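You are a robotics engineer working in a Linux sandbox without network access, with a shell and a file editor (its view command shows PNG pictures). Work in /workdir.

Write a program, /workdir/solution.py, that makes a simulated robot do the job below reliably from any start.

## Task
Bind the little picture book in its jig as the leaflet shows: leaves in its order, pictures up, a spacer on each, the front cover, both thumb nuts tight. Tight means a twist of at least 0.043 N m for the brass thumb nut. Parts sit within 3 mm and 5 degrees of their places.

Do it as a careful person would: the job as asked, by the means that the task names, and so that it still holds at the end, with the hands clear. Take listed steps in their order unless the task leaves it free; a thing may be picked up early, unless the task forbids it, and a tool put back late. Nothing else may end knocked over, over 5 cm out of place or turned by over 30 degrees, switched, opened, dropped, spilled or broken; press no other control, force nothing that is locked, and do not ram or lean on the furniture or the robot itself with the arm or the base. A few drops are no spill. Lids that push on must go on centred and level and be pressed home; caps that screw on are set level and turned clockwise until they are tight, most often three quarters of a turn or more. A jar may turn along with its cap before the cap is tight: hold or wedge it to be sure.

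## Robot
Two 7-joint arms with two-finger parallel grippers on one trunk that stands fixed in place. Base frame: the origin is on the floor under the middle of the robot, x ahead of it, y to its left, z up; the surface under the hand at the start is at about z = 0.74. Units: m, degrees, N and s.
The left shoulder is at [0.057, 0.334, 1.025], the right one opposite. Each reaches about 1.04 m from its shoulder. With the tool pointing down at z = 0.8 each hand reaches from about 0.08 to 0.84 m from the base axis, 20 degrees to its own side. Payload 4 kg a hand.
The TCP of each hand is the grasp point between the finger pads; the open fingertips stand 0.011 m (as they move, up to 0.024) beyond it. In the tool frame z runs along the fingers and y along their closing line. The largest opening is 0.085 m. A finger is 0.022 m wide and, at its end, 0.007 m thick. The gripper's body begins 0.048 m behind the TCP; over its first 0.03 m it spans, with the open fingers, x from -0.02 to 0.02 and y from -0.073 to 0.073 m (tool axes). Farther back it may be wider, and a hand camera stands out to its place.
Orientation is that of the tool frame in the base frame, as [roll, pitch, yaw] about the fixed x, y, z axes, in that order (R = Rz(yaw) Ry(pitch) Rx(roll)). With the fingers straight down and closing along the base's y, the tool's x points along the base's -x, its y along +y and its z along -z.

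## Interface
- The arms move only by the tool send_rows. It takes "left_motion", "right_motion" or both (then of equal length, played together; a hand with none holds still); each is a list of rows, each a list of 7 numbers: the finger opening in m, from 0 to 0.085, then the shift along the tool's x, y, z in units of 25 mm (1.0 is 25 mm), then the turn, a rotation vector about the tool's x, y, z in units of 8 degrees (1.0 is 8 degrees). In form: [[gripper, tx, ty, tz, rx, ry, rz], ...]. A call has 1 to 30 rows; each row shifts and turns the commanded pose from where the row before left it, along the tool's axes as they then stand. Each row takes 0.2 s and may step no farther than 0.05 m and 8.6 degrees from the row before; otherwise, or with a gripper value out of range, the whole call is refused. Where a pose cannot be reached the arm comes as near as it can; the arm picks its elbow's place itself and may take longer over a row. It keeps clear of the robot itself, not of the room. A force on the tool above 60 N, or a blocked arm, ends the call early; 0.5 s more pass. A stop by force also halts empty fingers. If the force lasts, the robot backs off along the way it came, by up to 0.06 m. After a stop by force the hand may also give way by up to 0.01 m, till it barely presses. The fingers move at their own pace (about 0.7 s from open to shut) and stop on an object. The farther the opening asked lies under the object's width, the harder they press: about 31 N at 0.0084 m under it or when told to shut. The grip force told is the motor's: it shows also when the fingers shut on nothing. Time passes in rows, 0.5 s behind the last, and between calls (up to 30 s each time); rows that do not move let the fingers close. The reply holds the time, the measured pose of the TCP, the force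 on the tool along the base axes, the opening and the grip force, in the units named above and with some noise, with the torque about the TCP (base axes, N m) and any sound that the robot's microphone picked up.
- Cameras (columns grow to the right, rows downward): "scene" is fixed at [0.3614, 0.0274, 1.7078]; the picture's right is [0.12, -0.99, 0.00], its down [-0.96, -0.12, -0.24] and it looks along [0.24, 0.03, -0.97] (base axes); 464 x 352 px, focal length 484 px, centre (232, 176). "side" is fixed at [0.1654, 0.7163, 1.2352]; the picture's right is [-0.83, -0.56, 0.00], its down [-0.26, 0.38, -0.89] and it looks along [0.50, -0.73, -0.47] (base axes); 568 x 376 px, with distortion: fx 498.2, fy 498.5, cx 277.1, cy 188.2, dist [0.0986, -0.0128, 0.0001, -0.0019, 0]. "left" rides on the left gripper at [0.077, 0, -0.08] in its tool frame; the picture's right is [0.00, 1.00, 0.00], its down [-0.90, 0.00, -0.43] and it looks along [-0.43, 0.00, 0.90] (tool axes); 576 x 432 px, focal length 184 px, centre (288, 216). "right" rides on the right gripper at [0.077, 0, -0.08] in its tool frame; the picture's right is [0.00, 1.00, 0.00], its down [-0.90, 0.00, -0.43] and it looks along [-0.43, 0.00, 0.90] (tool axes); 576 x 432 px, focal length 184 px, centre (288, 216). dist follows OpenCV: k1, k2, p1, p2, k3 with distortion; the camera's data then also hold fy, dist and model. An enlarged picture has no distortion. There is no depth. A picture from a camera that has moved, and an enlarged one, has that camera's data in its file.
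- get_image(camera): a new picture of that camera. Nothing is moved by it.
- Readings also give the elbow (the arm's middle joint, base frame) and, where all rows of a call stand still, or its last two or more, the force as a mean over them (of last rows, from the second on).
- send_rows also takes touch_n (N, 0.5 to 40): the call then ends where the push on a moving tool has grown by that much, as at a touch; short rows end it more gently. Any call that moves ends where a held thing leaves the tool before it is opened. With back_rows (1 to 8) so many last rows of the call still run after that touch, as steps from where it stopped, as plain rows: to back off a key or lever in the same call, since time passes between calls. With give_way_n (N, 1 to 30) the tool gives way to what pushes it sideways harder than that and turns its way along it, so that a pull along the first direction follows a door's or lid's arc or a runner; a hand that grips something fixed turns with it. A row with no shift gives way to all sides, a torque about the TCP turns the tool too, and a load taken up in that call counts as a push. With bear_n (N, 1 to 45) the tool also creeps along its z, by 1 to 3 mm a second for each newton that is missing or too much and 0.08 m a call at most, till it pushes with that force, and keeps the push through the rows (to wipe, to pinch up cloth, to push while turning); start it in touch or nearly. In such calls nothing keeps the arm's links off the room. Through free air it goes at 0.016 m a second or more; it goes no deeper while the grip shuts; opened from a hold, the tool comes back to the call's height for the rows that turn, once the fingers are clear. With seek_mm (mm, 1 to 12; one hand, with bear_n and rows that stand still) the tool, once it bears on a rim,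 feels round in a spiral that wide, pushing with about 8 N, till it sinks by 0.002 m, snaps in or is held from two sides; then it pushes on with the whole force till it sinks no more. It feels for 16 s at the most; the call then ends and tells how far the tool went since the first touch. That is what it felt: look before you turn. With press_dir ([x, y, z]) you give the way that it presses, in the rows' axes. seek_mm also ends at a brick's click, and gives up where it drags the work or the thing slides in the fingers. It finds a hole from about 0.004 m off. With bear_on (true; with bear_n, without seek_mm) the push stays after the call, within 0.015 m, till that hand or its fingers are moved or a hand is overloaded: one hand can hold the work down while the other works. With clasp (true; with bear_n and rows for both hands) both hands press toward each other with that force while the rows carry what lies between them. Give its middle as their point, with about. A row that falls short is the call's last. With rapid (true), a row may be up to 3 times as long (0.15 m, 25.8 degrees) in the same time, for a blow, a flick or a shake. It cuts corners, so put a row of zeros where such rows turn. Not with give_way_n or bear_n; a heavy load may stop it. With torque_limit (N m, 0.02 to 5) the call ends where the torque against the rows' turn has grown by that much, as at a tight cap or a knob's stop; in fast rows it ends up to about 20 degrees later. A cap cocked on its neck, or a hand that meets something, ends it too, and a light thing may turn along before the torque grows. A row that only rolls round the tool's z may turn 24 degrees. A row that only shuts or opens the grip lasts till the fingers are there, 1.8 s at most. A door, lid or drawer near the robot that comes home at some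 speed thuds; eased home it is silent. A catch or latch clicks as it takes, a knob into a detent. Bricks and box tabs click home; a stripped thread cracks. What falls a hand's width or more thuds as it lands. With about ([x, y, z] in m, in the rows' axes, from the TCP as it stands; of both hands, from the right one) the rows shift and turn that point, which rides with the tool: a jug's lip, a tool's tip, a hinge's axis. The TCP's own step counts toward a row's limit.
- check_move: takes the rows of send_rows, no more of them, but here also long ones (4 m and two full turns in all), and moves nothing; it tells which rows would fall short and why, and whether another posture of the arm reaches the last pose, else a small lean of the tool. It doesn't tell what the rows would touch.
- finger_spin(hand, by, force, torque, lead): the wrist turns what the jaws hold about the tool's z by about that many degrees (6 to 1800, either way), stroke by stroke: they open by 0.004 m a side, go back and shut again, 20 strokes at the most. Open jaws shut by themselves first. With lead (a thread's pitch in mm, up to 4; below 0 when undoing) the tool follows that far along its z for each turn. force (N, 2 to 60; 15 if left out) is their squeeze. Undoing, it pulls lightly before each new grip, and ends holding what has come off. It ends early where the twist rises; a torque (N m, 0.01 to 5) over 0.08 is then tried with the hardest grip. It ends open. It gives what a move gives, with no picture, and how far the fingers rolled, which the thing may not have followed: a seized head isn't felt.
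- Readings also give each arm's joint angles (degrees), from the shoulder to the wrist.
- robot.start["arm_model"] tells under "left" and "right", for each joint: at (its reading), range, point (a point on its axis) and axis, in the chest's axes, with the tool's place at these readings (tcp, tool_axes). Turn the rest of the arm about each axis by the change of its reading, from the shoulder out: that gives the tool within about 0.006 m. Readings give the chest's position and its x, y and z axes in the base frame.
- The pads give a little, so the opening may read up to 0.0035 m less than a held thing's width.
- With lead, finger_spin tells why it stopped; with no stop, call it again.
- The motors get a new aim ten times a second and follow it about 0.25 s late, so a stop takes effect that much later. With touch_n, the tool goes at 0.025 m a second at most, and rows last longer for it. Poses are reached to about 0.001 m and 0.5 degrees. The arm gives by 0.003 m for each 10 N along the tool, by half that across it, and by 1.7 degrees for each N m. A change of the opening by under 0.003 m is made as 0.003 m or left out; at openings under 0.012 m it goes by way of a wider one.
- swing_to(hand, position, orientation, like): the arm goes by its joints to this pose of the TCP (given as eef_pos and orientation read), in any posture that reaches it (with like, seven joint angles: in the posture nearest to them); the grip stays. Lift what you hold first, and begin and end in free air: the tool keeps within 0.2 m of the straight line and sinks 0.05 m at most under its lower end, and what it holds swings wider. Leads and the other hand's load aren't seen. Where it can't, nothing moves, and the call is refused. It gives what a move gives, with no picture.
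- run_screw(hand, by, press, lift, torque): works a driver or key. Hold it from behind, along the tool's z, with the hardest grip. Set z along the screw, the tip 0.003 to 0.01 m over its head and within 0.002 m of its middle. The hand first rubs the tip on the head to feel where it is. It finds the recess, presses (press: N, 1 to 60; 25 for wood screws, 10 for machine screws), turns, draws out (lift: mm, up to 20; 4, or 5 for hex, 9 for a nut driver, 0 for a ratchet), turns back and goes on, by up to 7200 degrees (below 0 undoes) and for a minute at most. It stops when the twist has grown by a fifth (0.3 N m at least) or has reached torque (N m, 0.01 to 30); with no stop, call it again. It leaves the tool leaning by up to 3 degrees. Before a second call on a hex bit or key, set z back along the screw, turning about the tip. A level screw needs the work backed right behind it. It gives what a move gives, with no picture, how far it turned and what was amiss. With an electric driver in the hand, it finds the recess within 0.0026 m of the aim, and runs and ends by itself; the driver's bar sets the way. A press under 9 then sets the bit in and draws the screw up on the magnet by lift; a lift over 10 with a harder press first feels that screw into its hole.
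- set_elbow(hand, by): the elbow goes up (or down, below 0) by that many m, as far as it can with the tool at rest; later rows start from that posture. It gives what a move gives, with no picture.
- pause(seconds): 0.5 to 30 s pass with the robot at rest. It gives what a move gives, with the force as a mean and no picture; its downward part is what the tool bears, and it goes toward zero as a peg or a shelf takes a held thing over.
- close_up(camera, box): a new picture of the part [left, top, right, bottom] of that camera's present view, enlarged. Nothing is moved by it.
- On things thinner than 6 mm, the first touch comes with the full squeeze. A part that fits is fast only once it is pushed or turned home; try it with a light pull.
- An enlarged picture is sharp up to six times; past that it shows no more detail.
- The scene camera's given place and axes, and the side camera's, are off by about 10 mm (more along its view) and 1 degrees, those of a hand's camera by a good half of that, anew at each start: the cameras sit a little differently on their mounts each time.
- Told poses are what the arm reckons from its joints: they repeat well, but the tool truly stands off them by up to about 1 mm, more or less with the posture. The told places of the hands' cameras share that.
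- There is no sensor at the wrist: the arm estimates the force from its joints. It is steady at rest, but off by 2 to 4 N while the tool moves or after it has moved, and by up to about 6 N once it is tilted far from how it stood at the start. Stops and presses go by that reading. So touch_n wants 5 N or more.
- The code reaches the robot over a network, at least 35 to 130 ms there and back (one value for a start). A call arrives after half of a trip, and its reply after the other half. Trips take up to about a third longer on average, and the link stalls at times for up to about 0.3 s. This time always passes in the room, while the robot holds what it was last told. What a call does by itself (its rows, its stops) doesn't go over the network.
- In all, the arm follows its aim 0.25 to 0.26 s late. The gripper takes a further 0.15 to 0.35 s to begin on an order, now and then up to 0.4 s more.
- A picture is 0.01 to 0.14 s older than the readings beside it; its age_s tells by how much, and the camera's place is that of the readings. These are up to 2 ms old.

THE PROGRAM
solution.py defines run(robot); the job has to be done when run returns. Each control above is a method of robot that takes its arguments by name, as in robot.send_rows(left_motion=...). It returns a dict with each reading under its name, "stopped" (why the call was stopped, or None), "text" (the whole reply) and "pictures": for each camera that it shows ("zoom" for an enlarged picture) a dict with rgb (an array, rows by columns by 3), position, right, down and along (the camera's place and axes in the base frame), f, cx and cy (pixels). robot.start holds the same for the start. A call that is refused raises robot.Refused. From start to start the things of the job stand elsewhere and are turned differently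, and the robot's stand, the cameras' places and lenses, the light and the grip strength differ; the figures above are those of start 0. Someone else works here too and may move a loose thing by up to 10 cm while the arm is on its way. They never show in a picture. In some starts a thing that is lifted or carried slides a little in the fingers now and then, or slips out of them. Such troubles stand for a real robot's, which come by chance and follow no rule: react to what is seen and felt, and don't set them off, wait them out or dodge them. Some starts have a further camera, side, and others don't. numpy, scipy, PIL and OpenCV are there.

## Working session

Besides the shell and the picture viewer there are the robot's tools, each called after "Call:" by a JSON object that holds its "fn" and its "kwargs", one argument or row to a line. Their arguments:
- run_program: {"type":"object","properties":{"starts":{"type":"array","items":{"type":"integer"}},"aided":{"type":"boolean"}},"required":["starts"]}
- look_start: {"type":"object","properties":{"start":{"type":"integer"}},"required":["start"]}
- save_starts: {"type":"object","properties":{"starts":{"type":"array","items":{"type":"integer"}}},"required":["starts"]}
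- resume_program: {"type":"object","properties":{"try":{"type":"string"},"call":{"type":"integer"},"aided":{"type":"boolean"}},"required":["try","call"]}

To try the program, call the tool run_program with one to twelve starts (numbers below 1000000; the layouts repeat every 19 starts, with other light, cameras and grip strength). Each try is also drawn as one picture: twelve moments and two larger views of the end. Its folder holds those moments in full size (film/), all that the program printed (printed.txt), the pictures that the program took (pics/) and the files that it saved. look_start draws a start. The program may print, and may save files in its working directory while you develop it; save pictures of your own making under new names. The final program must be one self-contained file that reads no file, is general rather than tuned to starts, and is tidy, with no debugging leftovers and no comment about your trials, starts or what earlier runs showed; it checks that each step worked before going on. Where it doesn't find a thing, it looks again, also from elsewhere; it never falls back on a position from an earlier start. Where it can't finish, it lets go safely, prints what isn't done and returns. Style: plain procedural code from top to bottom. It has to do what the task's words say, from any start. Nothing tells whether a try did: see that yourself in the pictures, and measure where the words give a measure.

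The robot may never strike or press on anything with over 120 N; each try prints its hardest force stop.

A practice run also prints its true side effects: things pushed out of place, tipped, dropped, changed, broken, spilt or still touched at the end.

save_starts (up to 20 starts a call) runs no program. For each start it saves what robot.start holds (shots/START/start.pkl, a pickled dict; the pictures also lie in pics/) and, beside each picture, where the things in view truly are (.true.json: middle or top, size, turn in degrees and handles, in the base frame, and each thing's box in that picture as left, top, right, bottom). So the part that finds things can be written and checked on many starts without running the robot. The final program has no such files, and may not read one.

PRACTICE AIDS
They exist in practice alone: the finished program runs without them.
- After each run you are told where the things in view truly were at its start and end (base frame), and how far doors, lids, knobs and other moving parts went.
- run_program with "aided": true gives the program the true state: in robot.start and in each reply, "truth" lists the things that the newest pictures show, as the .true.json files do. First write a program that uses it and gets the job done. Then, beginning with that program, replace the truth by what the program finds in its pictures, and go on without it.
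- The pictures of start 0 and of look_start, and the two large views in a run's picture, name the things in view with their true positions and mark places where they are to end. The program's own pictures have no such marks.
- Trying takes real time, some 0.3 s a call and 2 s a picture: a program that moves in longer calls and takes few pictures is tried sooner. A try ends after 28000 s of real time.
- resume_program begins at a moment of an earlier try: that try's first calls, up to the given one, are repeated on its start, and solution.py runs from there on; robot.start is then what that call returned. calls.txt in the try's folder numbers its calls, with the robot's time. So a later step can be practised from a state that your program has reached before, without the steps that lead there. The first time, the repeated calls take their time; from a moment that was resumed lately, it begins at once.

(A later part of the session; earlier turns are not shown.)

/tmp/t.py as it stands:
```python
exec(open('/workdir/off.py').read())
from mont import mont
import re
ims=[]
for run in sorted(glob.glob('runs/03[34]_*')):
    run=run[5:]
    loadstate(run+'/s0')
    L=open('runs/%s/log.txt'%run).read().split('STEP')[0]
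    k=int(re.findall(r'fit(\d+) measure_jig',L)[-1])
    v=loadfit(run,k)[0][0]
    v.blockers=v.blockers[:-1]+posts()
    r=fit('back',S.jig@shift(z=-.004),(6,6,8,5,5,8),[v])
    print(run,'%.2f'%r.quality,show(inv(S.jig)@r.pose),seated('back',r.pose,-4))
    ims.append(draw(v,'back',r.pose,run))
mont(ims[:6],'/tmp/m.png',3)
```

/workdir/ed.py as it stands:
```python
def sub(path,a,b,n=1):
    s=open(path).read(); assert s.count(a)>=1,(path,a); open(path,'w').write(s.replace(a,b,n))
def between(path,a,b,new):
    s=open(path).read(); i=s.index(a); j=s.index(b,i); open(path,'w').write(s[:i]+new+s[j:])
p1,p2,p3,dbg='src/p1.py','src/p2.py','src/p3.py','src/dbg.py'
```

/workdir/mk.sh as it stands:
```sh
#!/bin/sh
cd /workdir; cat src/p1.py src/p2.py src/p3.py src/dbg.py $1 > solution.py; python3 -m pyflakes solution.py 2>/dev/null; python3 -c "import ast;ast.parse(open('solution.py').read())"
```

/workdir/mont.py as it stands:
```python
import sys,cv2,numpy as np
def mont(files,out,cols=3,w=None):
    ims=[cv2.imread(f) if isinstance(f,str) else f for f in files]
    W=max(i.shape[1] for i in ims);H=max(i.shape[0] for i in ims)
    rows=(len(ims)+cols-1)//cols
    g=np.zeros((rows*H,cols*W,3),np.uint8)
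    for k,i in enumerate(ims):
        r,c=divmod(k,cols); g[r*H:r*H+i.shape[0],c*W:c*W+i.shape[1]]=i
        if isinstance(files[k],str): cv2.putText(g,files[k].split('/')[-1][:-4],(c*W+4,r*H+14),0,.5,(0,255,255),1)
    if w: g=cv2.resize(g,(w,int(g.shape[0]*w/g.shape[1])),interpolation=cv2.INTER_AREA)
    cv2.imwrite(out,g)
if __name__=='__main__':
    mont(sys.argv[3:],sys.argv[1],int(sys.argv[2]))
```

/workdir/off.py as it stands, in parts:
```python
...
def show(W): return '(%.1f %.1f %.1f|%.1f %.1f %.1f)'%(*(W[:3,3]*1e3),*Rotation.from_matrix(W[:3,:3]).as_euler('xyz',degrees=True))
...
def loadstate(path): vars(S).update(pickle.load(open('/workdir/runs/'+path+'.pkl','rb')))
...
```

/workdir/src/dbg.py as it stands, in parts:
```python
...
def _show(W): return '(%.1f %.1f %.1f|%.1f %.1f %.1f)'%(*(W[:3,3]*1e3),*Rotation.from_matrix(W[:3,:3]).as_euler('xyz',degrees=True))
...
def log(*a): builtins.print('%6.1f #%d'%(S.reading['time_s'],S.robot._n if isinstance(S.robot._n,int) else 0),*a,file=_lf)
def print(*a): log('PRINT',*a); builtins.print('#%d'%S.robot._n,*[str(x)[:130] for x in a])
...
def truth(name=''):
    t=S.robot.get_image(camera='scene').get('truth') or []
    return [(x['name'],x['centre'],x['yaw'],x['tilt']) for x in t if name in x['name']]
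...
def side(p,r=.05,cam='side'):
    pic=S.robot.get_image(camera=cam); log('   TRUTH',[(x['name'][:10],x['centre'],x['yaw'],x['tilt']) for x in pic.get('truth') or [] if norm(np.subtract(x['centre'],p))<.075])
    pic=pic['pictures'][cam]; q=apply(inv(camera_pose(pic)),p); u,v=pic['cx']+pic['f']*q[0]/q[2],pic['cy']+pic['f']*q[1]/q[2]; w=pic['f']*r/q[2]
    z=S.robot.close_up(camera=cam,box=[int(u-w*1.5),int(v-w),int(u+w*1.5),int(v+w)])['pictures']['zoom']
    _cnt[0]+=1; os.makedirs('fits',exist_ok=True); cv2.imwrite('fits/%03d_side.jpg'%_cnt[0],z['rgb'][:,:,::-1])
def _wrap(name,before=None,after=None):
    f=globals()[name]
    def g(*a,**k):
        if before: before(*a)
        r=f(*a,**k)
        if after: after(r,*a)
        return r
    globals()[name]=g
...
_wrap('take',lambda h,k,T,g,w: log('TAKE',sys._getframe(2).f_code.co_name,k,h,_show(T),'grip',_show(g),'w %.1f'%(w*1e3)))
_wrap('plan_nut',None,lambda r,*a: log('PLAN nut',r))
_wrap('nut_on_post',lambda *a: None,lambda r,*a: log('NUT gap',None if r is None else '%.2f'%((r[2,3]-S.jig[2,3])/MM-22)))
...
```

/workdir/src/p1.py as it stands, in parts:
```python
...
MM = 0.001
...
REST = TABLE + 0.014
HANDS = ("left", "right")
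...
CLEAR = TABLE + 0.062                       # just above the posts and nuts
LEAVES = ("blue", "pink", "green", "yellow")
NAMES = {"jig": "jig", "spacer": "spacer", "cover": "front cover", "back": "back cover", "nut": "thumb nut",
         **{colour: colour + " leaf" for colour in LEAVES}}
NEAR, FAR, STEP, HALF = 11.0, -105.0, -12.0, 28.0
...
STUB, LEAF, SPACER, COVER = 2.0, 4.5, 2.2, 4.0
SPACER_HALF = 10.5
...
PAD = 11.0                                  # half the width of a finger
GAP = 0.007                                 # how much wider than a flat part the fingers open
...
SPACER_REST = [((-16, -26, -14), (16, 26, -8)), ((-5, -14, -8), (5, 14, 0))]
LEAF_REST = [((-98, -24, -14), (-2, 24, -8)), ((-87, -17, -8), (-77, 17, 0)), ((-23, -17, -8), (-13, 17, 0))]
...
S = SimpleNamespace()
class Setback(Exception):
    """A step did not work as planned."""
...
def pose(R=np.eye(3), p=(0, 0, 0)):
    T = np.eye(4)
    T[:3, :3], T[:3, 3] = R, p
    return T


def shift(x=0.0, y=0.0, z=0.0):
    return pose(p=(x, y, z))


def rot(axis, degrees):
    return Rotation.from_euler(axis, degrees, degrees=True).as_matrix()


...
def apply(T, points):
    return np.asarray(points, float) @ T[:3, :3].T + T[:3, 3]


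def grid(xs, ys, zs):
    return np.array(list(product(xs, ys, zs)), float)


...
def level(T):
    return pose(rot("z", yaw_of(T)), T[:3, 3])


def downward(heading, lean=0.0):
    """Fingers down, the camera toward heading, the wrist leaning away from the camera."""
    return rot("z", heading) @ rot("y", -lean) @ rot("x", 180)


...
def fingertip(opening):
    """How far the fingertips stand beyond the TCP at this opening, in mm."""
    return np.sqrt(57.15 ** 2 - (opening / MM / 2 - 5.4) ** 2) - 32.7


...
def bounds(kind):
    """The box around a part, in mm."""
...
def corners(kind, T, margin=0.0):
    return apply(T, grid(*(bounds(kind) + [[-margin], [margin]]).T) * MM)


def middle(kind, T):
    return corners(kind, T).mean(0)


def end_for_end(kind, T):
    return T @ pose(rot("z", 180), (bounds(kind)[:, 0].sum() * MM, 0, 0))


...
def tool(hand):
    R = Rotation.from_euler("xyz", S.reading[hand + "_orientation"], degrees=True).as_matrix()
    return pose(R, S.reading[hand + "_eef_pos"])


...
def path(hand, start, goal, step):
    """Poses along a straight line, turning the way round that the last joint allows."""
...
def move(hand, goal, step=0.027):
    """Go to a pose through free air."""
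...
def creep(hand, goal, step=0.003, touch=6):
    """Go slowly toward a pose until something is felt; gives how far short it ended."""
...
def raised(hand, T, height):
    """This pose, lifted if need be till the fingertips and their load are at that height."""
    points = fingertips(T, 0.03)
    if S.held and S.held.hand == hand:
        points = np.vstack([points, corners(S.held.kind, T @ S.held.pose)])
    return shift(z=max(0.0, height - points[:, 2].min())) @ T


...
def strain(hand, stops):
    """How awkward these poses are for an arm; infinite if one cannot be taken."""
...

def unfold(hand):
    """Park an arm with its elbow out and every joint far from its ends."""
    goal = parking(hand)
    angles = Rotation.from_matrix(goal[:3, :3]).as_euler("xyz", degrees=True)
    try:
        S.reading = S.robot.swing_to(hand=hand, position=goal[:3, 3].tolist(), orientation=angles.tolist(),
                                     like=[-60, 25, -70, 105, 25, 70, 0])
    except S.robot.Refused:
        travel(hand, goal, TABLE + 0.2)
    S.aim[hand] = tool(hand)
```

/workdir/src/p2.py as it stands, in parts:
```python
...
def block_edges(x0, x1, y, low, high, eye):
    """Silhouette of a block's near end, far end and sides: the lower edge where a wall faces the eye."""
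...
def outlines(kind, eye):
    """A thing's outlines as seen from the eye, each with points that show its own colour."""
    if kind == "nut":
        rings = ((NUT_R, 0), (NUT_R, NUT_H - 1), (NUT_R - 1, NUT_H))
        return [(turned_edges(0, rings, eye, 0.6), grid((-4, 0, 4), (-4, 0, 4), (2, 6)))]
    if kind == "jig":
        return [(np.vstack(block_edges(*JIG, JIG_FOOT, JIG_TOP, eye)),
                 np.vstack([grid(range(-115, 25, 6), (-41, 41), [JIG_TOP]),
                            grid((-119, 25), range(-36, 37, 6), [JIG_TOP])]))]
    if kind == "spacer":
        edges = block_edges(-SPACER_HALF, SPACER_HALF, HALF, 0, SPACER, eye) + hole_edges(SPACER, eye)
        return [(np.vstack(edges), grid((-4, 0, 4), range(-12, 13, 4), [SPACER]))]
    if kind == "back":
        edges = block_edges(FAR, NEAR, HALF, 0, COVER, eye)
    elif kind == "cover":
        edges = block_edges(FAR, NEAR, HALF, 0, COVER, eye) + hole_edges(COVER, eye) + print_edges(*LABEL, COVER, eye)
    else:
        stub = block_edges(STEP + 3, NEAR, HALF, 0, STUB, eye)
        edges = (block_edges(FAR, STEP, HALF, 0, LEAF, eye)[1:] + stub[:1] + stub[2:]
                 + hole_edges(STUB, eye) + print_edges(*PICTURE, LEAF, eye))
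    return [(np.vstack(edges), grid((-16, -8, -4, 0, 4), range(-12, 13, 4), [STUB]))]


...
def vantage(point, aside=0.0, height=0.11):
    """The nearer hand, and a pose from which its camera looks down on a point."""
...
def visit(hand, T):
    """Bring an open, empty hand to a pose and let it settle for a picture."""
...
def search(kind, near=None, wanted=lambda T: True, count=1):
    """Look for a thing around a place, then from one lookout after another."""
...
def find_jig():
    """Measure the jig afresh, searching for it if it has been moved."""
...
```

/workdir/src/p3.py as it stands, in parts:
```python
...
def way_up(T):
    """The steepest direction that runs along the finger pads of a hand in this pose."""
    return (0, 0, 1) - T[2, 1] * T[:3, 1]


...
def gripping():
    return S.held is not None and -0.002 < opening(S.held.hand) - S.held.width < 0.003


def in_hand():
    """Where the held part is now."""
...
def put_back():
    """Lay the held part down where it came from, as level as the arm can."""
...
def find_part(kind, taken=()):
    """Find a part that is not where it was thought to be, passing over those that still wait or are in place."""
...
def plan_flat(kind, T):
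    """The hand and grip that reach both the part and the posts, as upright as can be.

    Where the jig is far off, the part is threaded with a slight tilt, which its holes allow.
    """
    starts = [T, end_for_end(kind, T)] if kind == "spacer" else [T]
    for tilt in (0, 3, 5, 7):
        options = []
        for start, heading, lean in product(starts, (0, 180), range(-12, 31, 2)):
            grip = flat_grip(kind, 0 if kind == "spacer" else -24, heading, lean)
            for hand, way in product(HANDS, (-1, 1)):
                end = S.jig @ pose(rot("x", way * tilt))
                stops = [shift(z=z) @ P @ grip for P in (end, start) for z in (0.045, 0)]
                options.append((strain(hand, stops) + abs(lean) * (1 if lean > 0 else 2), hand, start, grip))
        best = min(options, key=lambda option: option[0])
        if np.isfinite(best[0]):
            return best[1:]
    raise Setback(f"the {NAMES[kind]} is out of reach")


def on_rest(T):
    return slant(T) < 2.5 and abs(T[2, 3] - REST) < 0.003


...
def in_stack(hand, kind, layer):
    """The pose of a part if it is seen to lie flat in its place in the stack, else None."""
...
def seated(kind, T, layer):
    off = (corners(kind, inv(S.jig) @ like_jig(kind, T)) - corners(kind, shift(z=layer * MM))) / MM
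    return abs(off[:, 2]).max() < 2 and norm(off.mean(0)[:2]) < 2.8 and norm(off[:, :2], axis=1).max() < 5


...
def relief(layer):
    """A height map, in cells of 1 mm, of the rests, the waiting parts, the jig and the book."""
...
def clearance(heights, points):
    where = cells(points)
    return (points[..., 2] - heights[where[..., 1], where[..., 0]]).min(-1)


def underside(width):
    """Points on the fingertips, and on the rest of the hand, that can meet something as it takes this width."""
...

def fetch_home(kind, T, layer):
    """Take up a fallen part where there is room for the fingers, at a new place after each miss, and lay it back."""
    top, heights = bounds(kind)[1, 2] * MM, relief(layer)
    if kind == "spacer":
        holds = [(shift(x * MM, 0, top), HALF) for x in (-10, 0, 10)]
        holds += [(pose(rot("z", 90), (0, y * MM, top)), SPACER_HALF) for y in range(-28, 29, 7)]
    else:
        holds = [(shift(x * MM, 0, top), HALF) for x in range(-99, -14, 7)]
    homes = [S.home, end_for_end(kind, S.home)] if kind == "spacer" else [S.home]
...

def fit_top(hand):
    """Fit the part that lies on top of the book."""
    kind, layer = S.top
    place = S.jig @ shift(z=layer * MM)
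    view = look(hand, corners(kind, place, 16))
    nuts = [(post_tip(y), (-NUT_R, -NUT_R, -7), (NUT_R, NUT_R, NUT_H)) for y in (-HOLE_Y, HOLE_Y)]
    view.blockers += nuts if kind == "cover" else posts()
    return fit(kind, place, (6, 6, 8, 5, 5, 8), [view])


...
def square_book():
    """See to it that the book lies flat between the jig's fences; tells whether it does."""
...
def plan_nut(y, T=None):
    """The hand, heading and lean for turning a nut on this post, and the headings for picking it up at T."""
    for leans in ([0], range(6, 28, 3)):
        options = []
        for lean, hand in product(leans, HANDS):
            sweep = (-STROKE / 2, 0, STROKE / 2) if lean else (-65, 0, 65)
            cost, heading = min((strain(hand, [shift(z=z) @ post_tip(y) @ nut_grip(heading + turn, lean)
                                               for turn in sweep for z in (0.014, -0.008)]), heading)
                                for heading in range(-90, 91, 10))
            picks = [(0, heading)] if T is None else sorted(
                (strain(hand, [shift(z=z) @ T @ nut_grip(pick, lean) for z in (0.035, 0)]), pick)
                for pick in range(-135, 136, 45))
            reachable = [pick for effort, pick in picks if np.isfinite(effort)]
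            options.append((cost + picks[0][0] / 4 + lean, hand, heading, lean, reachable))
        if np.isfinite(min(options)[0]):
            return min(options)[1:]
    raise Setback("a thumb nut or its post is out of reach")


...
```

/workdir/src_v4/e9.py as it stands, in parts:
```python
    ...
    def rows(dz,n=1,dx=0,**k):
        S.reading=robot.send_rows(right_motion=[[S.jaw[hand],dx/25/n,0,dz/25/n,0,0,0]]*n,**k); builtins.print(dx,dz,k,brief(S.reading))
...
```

View /tmp/m.png

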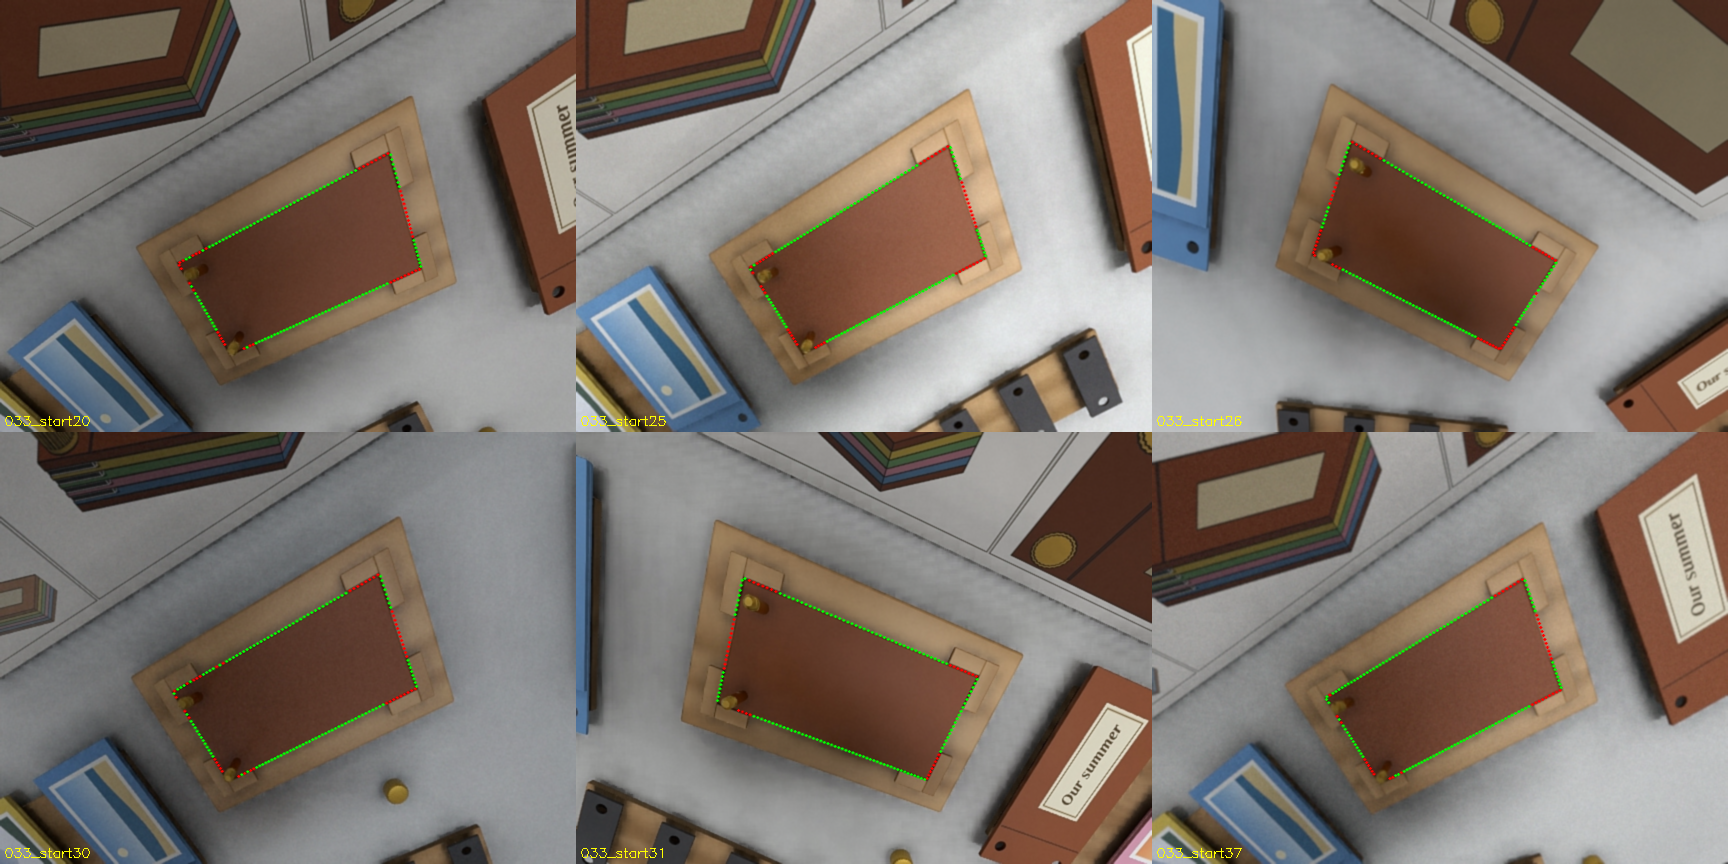

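```bash
cd /workdir && python3 - <<'E'
exec(open('/workdir/ed.py').read())
sub(p2,'''        edges = block_edges(FAR, NEAR, HALF, 0, COVER, eye)
    elif''','''        edges = [side[9:-9] for side in block_edges(FAR, NEAR, HALF, 0, COVER, eye)]    # between the corner fences
    elif''')
E
python3 /tmp/t.py; cat > /tmp/u.py <<'E'
exec(open('/workdir/off.py').read())
import re,time
class Done(Exception): pass
def use(h): pass
def travel(*a): pass
def take(h,k,T,g,w): print('      ->',h,'grip',show(g),'w %.1f'%(w*1e3),'world',show(T@g)); raise Done
_p=pinches
for run in sorted(glob.glob('runs/034_*')):
    run=run[5:]; loadstate(run+'/s0')
    rests=[(SPACER_REST if kind == "spacer" else LEAF_REST, level(shift(z=REST - T[2, 3]) @ T)) for kind in S.known for T in S.known[kind] if kind != "nut"]
    last=None; prev=None
    for l in open('runs/%s/log.txt'%run):
        if 'STEP' in l: layer=float(l.split()[4]) if l.split()[3][0].isalpha() else None
        if 'STATE e' in l: st=l.split()[-1]
        if ' examine ' in l: last=l
        if ('PLAN' in l or 'out of reach' in l) and last and layer is not None:
            kind=last.split()[4]; v=[float(x) for x in re.split(r'[ |]',re.search(r'\((.*?)\)',last).group(1))]; last=None
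            T=pose(Rotation.from_euler('xyz',v[3:],degrees=True).as_matrix(),np.array(v[:3])*MM)
            if on_rest(T) or (prev is not None and norm((T-prev)[:3,3])<.006): continue
            prev=T; loadstate(run+'/'+st); S.rests=rests; S.misses=1
            print(run,st,kind,show(T)); t=time.time()
            fl=[]
            def pinches(*a):
                r=list(_p(*a)); fl.append(int(min([x[0] for x in r],default=999))); return r
            try: fetch_home(kind,T,layer)
            except Done: pass
            except Setback as e: print('      XX',e)
            print('        ',fl,'%.1fs'%(time.time()-t))
E
python3 /tmp/u.py
```

```text
033_start20 1.00 (-0.1 0.0 -3.9|0.8 -0.2 -0.0) True
033_start25 0.99 (-0.0 0.0 -4.0|0.9 -0.2 -0.0) True
033_start26 1.00 (-0.0 0.1 -4.3|0.8 -0.1 -0.0) True
033_start30 0.98 (-0.0 0.0 -4.0|1.1 -0.3 -0.0) True
033_start31 1.00 (-0.1 0.1 -4.2|1.2 -0.0 -0.0) True
033_start37 1.00 (0.0 0.1 -4.2|1.1 -0.2 -0.0) True
033_start39 0.98 (0.0 0.0 -4.0|0.9 -0.2 -0.0) True
033_start40 1.00 (-0.0 0.0 -4.2|0.6 -0.4 -0.0) True
034_start27 1.00 (-0.0 -0.0 -4.4|0.5 -0.0 -0.0) True
034_start28 1.00 (-0.1 0.0 -4.1|0.7 -0.1 0.0) True
034_start32 1.00 (-0.0 0.1 -4.0|1.2 -0.4 -0.0) True
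034_start33 1.00 (-0.0 0.0 -4.3|0.6 -0.1 -0.0) True
034_start35 1.00 (-0.0 0.0 -4.2|0.7 -0.2 -0.0) True
034_start36 1.00 (-0.0 0.0 -4.2|0.6 -0.1 -0.0) True
034_start27 e128 blue (531.7 109.1 749.2|-19.1 0.1 171.3)
      -> left grip (-22.0 -1.3 18.9|175.0 0.0 180.0) w 56.2 world (552.7 100.9 767.5|-165.9 -0.1 -8.7)
         [999, 999, 999, 999, 999, 999, 999, 999, 999, 999, 999, 23, 31] 0.5s
034_start27 e167 blue (578.4 56.5 801.5|0.2 -21.7 120.7)
      -> left grip (-19.3 0.0 17.6|180.0 -15.0 180.0) w 56.0 world (590.9 35.5 810.7|179.8 6.7 -59.2)
         [16, 10, 10, 10, 10, 10, 83, 999, 54, 25, 19, 10, 14] 0.7s
034_start27 e278 spacer (505.1 15.8 745.4|10.9 0.7 77.0)
      -> left grip (0.0 -10.6 21.6|180.0 -10.0 -90.0) w 21.0 world (519.3 12.8 764.6|179.3 0.9 -13.0)
         [999, 999, 999, 30, 17, 13, 999, 999, 999, 999, 999, 999] 0.5s
034_start27 e515 spacer (513.0 11.7 744.4|8.7 -0.7 73.2)
      -> left grip (0.0 3.5 21.6|180.0 -10.0 -90.0) w 21.0 world (512.7 11.5 766.3|-179.3 -1.3 -16.8)
         [999, 999, 999, 30, 19, 14, 11, 10, 81, 999, 999, 999] 0.5s
034_start28 e126 blue (464.9 118.0 754.5|-21.8 -2.4 176.5)
      -> left grip (-71.2 -1.3 18.9|-175.0 0.0 0.0) w 56.2 world (536.3 107.8 769.6|163.2 -2.4 176.5)
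         [61, 29, 26, 22, 22, 57, 999, 999, 999, 149, 70, 50, 179] 0.6s
034_start28 e321 blue (465.9 124.2 755.3|-20.7 -3.3 173.7)
      -> left grip (-69.5 0.0 20.9|180.0 5.0 0.0) w 56.0 world (535.2 109.1 770.9|159.3 1.4 171.9)
         [48, 27, 23, 18, 15, 33, 51, 52, 41, 34, 30, 38, 36] 0.6s
034_start28 e465 spacer (581.7 22.5 766.6|0.2 1.7 90.4)
      -> right grip (0.0 14.0 21.9|-180.0 0.0 -90.0) w 21.0 world (567.8 23.1 788.6|178.3 0.2 0.4)
         [60, 40, 176, 61, 999, 999, 999, 999, 28, 10, 12, 19] 0.6s
034_start28 e529 pink (566.1 -139.8 758.2|-0.1 0.2 141.5)
      -> right grip (-43.0 0.0 19.3|180.0 0.0 180.0) w 56.0 world (599.7 -166.5 777.6|-179.9 -0.2 -38.5)
         [14, 10, 10, 10, 10, 10, 10, 10, 10, 10, 10, 11, 16] 0.8s
034_start28 e621 spacer (526.3 19.5 747.0|15.3 0.6 91.9)
      -> left grip (0.0 5.8 22.1|-180.0 0.0 -90.0) w 21.0 world (526.5 19.7 769.8|179.4 15.3 1.7)
         [999, 999, 999, 999, 19, 14, 11, 10, 10, 10, 11, 18] 0.7s
034_start28 e737 green (477.2 238.5 758.5|-0.1 -0.1 161.7)
      -> left grip (-41.3 0.0 19.7|180.0 -5.0 180.0) w 56.0 world (516.4 225.5 778.1|-179.9 -4.9 -18.3)
         [13, 10, 10, 10, 10, 10, 10, 10, 10, 10, 10, 11, 16] 0.8s
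034_start28 e788 spacer (490.2 -77.0 754.7|-0.1 -4.2 91.2)
      -> right grip (0.0 0.0 22.4|-180.0 0.0 -90.0) w 21.0 world (490.2 -78.6 777.1|-175.8 -0.1 1.2)
         [20, 11, 19, 19, 13, 11, 11, 11, 11, 11, 13, 20] 1.2s
034_start28 e837 spacer (525.9 -42.9 748.6|10.6 -18.3 94.0)
      -> right grip (0.0 -3.4 22.8|180.0 -10.0 -90.0) w 21.0 world (533.9 -49.2 769.3|-161.7 0.6 4.2)
         [999, 999, 999, 999, 31, 24, 17, 26, 26, 46, 150, 999] 0.6s
034_start32 e126 blue (594.1 102.7 796.9|0.0 -19.6 101.2)
      -> left grip (-35.3 0.0 15.5|180.0 -30.0 180.0) w 56.0 world (601.6 65.0 799.7|180.0 -10.4 -78.8)
         [16, 10, 10, 10, 10, 10, 10, 10, 10, 15, 16, 18, 25] 0.9s
034_start32 e244 spacer (513.4 6.9 744.5|9.4 -1.8 104.3)
      -> right grip (0.0 -10.4 22.1|180.0 -10.0 -90.0) w 21.0 world (527.0 9.7 764.6|-178.2 -0.6 14.3)
         [999, 999, 999, 38, 23, 14, 999, 999, 999, 999, 999, 999] 0.5s
034_start32 e310 spacer (520.9 3.7 744.0|7.5 1.0 103.1)
      -> right grip (0.0 -5.5 21.9|180.0 -5.0 -90.0) w 21.0 world (528.9 5.9 765.0|179.0 2.5 13.1)
         [999, 999, 999, 52, 23, 14, 11, 999, 999, 999, 999, 999] 0.5s
034_start32 e423 pink (554.4 -128.4 757.7|-3.9 -1.3 161.1)
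      -> right grip (-43.1 0.0 19.8|180.0 0.0 180.0) w 56.0 world (595.2 -143.8 776.5|-176.1 1.3 -18.9)
         [15, 11, 11, 11, 11, 11, 10, 10, 10, 10, 10, 11, 16] 0.7s
034_start32 e460 pink (603.2 61.8 766.0|0.3 0.1 97.2)
      -> right grip (-50.0 0.0 19.8|180.0 0.0 0.0) w 56.0 world (609.6 12.2 785.9|-179.7 0.1 97.2)
         [13, 10, 10, 10, 10, 10, 10, 10, 10, 10, 10, 11, 16] 0.7s
034_start32 e507 spacer (480.5 15.4 752.8|-8.6 -17.5 116.7)
      -> right grip (-0.0 -13.4 22.7|-180.0 -0.0 -90.0) w 21.0 world (492.6 13.3 776.1|-162.3 -8.2 24.1)
         [35, 20, 21, 19, 12, 11, 15, 58, 999, 999, 999, 999] 0.7s
034_start32 e675 spacer (605.0 86.8 791.6|-0.3 -5.4 90.5)
      -> left grip (0.0 0.0 21.9|-180.0 0.0 -90.0) w 21.0 world (604.9 84.7 813.4|-174.6 -0.3 0.5)
         [25, 14, 25, 19, 12, 10, 10, 10, 10, 10, 12, 20] 1.4s
034_start32 e729 green (530.9 268.9 758.1|0.4 0.2 151.6)
      -> left grip (-43.0 -0.0 19.3|180.0 0.0 180.0) w 56.0 world (568.7 248.6 777.5|179.6 -0.2 -28.4)
         [13, 10, 10, 10, 10, 10, 10, 10, 10, 10, 10, 11, 16] 0.8s
034_start32 e786 spacer (502.1 76.3 749.7|21.1 0.9 91.9)
      -> left grip (0.0 -1.6 22.2|-180.0 0.0 -90.0) w 21.0 world (511.6 76.9 769.8|179.0 21.1 1.6)
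         [999, 999, 999, 34, 20, 15, 10, 10, 11, 10, 11, 17] 0.7s
034_start32 e881 yellow (549.2 165.2 757.8|10.9 9.8 138.5)
      -> left grip (-42.1 -0.0 16.8|180.0 -20.0 180.0) w 56.0 world (580.3 141.9 781.2|167.7 -29.4 -37.2)
         [999, 999, 999, 999, 999, 10, 10, 10, 10, 10, 11, 13, 18] 0.8s
034_start32 e936 spacer (500.7 110.5 750.1|19.6 -6.9 96.6)
      -> left grip (0.0 18.9 21.9|180.0 -15.0 -90.0) w 21.0 world (490.6 106.1 776.8|-173.1 4.6 7.2)
         [999, 113, 98, 38, 23, 27, 14, 13, 28, 16, 15, 19] 0.7s
034_start32 e1037 cover (560.3 -46.5 758.4|-8.0 -0.6 156.6)
      -> right grip (-41.3 0.0 18.8|180.0 -5.0 180.0) w 56.0 world (597.4 -65.4 776.5|-172.0 -4.4 -24.1)
         [23, 20, 20, 16, 12, 10, 10, 11, 11, 12, 91, 999, 999] 0.7s
034_start33 e126 blue (571.9 59.6 804.7|0.2 -23.9 113.2)
      -> left grip (-37.3 0.0 16.5|180.0 -25.0 180.0) w 56.0 world (588.0 22.2 804.7|179.8 -1.1 -66.7)
         [17, 10, 10, 11, 10, 11, 10, 10, 10, 10, 10, 10, 13] 0.9s
034_start33 e231 spacer (531.4 -3.7 745.4|10.7 -0.4 102.5)
      -> right grip (0.0 -10.6 21.6|180.0 -10.0 -90.0) w 21.0 world (545.5 -0.7 764.7|-179.6 0.7 12.5)
         [999, 999, 999, 999, 999, 13, 999, 999, 999, 999, 999, 999] 0.4s
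034_start35 e164 blue (530.5 94.5 752.7|12.2 4.6 159.8)
      -> left grip (-21.6 -0.0 19.4|180.0 0.0 180.0) w 56.0 world (550.7 91.4 773.4|167.8 -4.6 -20.2)
         [12, 999, 999, 999, 999, 999, 23, 38, 154, 38, 25, 11, 16] 0.6s
034_start35 e225 spacer (499.1 -21.9 751.8|23.9 1.6 106.3)
      -> right grip (0.0 10.3 19.1|180.0 -30.0 -90.0) w 21.0 world (497.3 -21.8 773.4|178.4 -6.1 16.5)
         [999, 999, 999, 28, 19, 13, 10, 10, 10, 10, 11, 17] 0.7s
034_start35 e343 pink (554.4 -222.8 753.1|14.4 1.4 168.1)
      XX there is no room for the fingers beside the pink leaf
         [999, 999, 999, 999, 999, 999, 999, 999, 999, 999, 999, 999, 999] 0.5s
034_start35 e446 spacer (518.3 -50.4 745.4|10.4 0.7 104.6)
      -> right grip (0.0 -10.6 21.6|180.0 -10.0 -90.0) w 21.0 world (532.1 -46.6 764.8|179.3 0.4 14.6)
         [999, 999, 999, 26, 17, 13, 17, 16, 37, 999, 999, 999] 0.5s
034_start35 e608 spacer (489.0 -49.3 746.9|-0.1 -1.2 110.6)
      -> right grip (-0.1 0.0 19.0|180.0 0.0 0.0) w 56.0 world (489.1 -49.7 765.9|179.9 -1.2 110.6)
         [38, 17, 28, 28, 84, 999, 999, 999, 999, 999, 999, 999] 0.5s
034_start35 e679 green (514.1 234.2 758.7|-0.1 0.2 165.5)
      -> left grip (-43.0 0.0 19.8|180.0 0.0 180.0) w 56.0 world (555.6 223.4 778.6|-179.9 -0.2 -14.5)
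         [14, 10, 10, 10, 10, 10, 10, 10, 10, 11, 11, 12, 17] 0.8s
034_start35 e740 spacer (496.0 16.8 750.3|19.6 0.6 105.8)
      -> left grip (0.0 5.5 22.2|-180.0 0.0 -90.0) w 21.0 world (498.1 17.6 773.0|179.4 19.6 15.6)
         [114, 167, 999, 25, 17, 11, 10, 10, 10, 10, 15, 18] 0.7s
034_start35 e856 yellow (540.1 134.5 753.9|3.1 3.6 143.0)
      -> left grip (-39.7 0.0 15.2|180.0 -30.0 180.0) w 56.0 world (571.5 111.9 771.5|176.3 -33.5 -35.1)
         [999, 168, 59, 13, 13, 12, 11, 10, 10, 10, 10, 11, 16] 0.8s
034_start35 e856 yellow (610.4 38.0 782.5|0.1 -3.6 90.0)
      -> left grip (-43.4 -0.0 17.8|180.0 0.0 180.0) w 56.0 world (610.4 -6.4 797.5|179.9 3.6 -90.0)
         [14, 10, 10, 10, 10, 10, 10, 11, 10, 10, 10, 10, 16] 0.8s
034_start35 e964 spacer (524.3 45.8 740.2|0.1 0.3 100.1)
      -> left grip (0.0 -0.0 23.9|-180.0 0.0 -90.0) w 21.0 world (524.3 45.9 764.1|179.7 0.1 10.1)
         [999, 999, 999, 999, 24, 20, 20, 20, 20, 20, 24, 116] 0.5s
034_start35 e1066 cover (559.3 -177.9 752.8|-14.6 0.2 172.4)
      -> right grip (-43.0 -1.3 18.8|175.0 0.0 180.0) w 56.1 world (601.4 -187.0 771.4|-170.4 -0.2 -7.6)
         [24, 20, 20, 20, 21, 25, 25, 25, 25, 25, 25, 25, 25] 0.8s
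034_start35 e1343 cover (561.4 -184.0 751.2|-10.4 0.0 172.3)
      -> right grip (-43.0 -0.0 20.8|180.0 0.0 180.0) w 56.0 world (603.5 -193.5 771.7|-169.6 0.0 -7.7)
         [20, 16, 16, 16, 16, 16, 16, 16, 16, 16, 16, 16, 16] 0.8s
034_start36 e126 blue (538.8 103.3 752.0|10.0 6.1 149.1)
      -> left grip (-14.5 -0.0 19.4|180.0 0.0 180.0) w 56.0 world (551.1 99.8 772.5|170.0 -6.1 -30.9)
         [12, 999, 999, 999, 999, 38, 16, 22, 37, 38, 26, 24, 16] 0.6s
034_start36 e229 blue (536.0 96.2 757.6|24.3 1.1 161.9)
      -> left grip (-86.6 0.0 19.7|180.0 -5.0 0.0) w 56.0 world (620.5 77.1 777.2|-155.7 -3.5 159.8)
         [999, 17, 11, 26, 30, 39, 999, 999, 999, 85, 97, 28, 38] 0.6s
```

```bash
cd /workdir && cat > /tmp/ed2.py <<'E'
exec(open('/workdir/ed.py').read())
between(p3,'def fetch_home(','def fit_top(','''def plan_pinches(kind, T, heights):
    """The best hand, grip and width for each place where a fallen part can be pinched, best first."""
    top = bounds(kind)[1, 2] * MM
    if kind == "spacer":
        holds = [(shift(x * MM, 0, top), HALF) for x in (-10, 0, 10)]
        holds += [(pose(rot("z", 90), (0, y * MM, top)), SPACER_HALF) for y in range(-28, 29, 7)]
    else:
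        holds = [(shift(x * MM, 0, top), HALF) for x in range(-99, -14, 7)]
    homes = [S.home, end_for_end(kind, S.home)] if kind == "spacer" else [S.home]
    choices = []
    for hold, half in holds:
        options = []
        for (flaw, grip, width), hand in product(pinches(kind, T, hold, half, heights), HANDS):
            there = strain(hand, [shift(z=z) @ T @ grip for z in (0.03, 0)])
            back = min(50, *(strain(hand, [home @ grip]) for home in homes))
            overhang = middle(kind, inv(grip))[0] / MM
            options.append((flaw + there + back + max(overhang / 8, -overhang / 3), hand, grip, width))
        choices += ranked(options)[:1]
    return [choice[1:] for choice in ranked(choices)]


def fetch_home(kind, T, hand, grip, width):
    use(hand)
    S.jaw[hand] = width + GAP
    travel(hand, pose(p=0.035 * way_up(T @ grip)) @ T @ grip, max(CLEAR, corners(kind, T)[:, 2].max() + 0.01))
    take(hand, kind, T, grip, width)
    in_hand()
    put_back()


def coax(kind, T, heights):
    """Slide a fallen part a little way toward free room, with the shut fingers on its face."""
    low, high = bounds(kind)
    around = apply(T, grid(np.arange(low[0] - 12, high[0] + 13, 3), np.arange(-HALF - 12, HALF + 13, 3), [0]) * MM)
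    way = min((rot("z", angle) @ (0.015, 0, 0) for angle in range(0, 360, 30)),
              key=lambda way: np.maximum(0, -clearance(heights, (around + way)[:, None])).sum())
    options = []
    for hand, heading, lean in product(HANDS, range(-90, 91, 15), range(0, 31, 6)):
        G = pose(downward(heading, lean), middle(kind, T)) @ shift(PAD * (lean > 0), 0, -fingertip(0)) 
        G[:3, 3] = middle(kind, T) + G[:3, :3] @ (PAD * (lean > 0), 0, -fingertip(0)) * MM
        room = min(0.002, clearance(heights, apply(G, np.vstack(underside(0)))))
        options.append((strain(hand, [G]) + lean - 10 * room / MM, hand, G))
    if not ranked(options):
        raise Setback(f"the {NAMES[kind]} is out of reach")
    _, hand, G = ranked(options)[0]
    use(hand)
    S.jaw[hand] = 0.0
    travel(hand, shift(z=0.015) @ G, max(CLEAR, corners(kind, T)[:, 2].max() + 0.01))
    creep(hand, shift(z=-0.01) @ G, 0.002)
    follow(hand, path(hand, S.aim[hand], pose(p=way) @ S.aim[hand], 0.0015), bear_n=5)
    move(hand, raised(hand, S.aim[hand], CLEAR + 0.02))


def recover_flat(kind, layer):
    """Find a part that has gone astray and make ready for a new try; gives where the part then lies."""
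    find_jig()
    T = in_stack(visit(*vantage(middle(kind, S.jig))), kind, layer)
    T = find_part(kind) if T is None else T
    if seated(kind, T, layer):
        return T
    S.misses += 1
    if S.misses > 1 or not on_rest(T):
        heights = relief(layer)
        if S.misses % 3 == 0 or not plan_pinches(kind, T, heights):
            coax(kind, T, heights)
            T = find_part(kind)
        choices = plan_pinches(kind, T, heights)
        if not choices:
            raise Setback(f"there is no room for the fingers beside the {NAMES[kind]}")
        fetch_home(kind, T, *choices[min(len(choices) - 1, 2 * (S.misses % 3 == 2))])
        T = S.home
    square_book()
    return T


''')
sub(p3,'''        G = pose(downward(heading, lean), middle(kind, T)) @ shift(PAD * (lean > 0), 0, -fingertip(0)) 
        G[:3, 3] = middle(kind, T) + G[:3, :3] @ (PAD * (lean > 0), 0, -fingertip(0)) * MM
''','''        G = pose(downward(heading, lean), middle(kind, T)) @ shift(PAD * (lean > 0) * MM, 0, -fingertip(0) * MM)
''')
sub(p1,'''def unfold(hand):''','''def ranked(options):
    """The options whose cost, their first item, is finite, cheapest first."""
    return sorted((option for option in options if np.isfinite(option[0])), key=lambda option: option[0])


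def unfold(hand):''')
sub(p3,'''        best = min(options, key=lambda option: option[0])
        if np.isfinite(best[0]):
            return best[1:]
''','''        if ranked(options):
            return ranked(options)[0][1:]
''')
sub(p3,'''        if np.isfinite(min(options)[0]):
            return min(options)[1:]
''','''        if ranked(options):
            return ranked(options)[0][1:]
''')
sub(dbg,"_wrap('plan_nut'","_wrap('coax',lambda k,T,h: log('COAX',k,_show(T)))\n_wrap('reseat_book',lambda T: log('RESEAT',_show(inv(S.jig)@T)))\n_wrap('plan_nut'")
E
python3 /tmp/ed2.py; cat > src/drop.py <<'E'

# ---- harness: drop carried parts on purpose
import random
_f2=follow; _drop=SimpleNamespace(rng=None,left=0,wait=0)
def _arm(kind,*a):
    if _drop.rng is None: _drop.rng=random.Random(int(1e4*S.robot.start['right_eef_pos'][0])+SEED)
    k=kind if isinstance(kind,str) else 'nut'
    _drop.left=int(_drop.rng.random()<DROPS.get(k,DROPS.get('leaf',0) if k in LEAVES else 0))
    _drop.wait=_drop.rng.randint(1,16 if k not in('spacer','nut') else 11)
def _inside(*names):
    f=sys._getframe()
    while f:
        if f.f_code.co_name in names: return True
        f=f.f_back
def follow(hand,poses,**o):
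    if S.held and S.held.hand==hand and _drop.left>0 and not o and gripping() and _inside('thread_flat','set_nut'):
        k=_drop.wait; _drop.wait-=len(poses)
        if _drop.wait<=0:
            _drop.left-=1
            chain=[S.aim[hand]]+poses; rows=[]
            for i,(a,b) in enumerate(zip(chain,chain[1:])):
                d=inv(a)@b
                rows.append([float(v) for v in (S.jaw[hand]+(.009 if i>=k-3 else 0),*(d[:3,3]/.025),*(Rotation.from_matrix(d[:3,:3]).as_rotvec(degrees=True)/8))])
            S.reading=S.robot.send_rows(**{hand+'_motion':rows[:k+1]}); S.aim[hand]=tool(hand)
            S.jaw[hand]+=.009; _f2(hand,[S.aim[hand]]*2); S.jaw[hand]-=.009; _f2(hand,[S.aim[hand]]*2)
            log('DROPPED',S.held.kind,k,len(poses),_show(tool(hand)@S.held.pose))
            w={'nut':'nut','cover':'front'}.get(S.held.kind,S.held.kind)
            log('TRUTH',[t for t in truth(w) if 'pen' not in t[0] and 'tape' not in t[0] and 'rest' not in t[0]])
            return 'the held thing left the tool (harness)'
    return _f2(hand,poses,**o)
_wrap('add_flat',_arm); _wrap('add_nut',_arm)
SEED=1; DROPS={'leaf':1,'spacer':.6,'cover':1,'nut':.7}
E
cat > rec.py <<'E'
import sys,re
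for d in sys.argv[1:]:
    print('\n==',d); last=None
    for l in open(d+'/log.txt'):
        w=l.split()
        if 'TAKE fetch_home' in l: print('\n     ',w[1],' '.join(w[5:]),end=' ')
        if 'COAX' in l or 'RESEAT' in l or ('TRUTH' in l and 'nut' in l): print('\n     ',' '.join(w[1:]).replace("'brass thumb nut', ",''),end=' ')
        if 'PRINT' in l: print('->','drop' if 'harness' in l else re.sub(r'the \w+ hand was stopped: stopped in row .*?: ','',l.split('PRINT')[1].strip().replace('Setback: ',''))[:48],end=' ')
        if 'STEP' in l: print('\n'+w[1],w[3],end=' ')
E
./mk.sh src/drop.py
```

```text
(no output)
```

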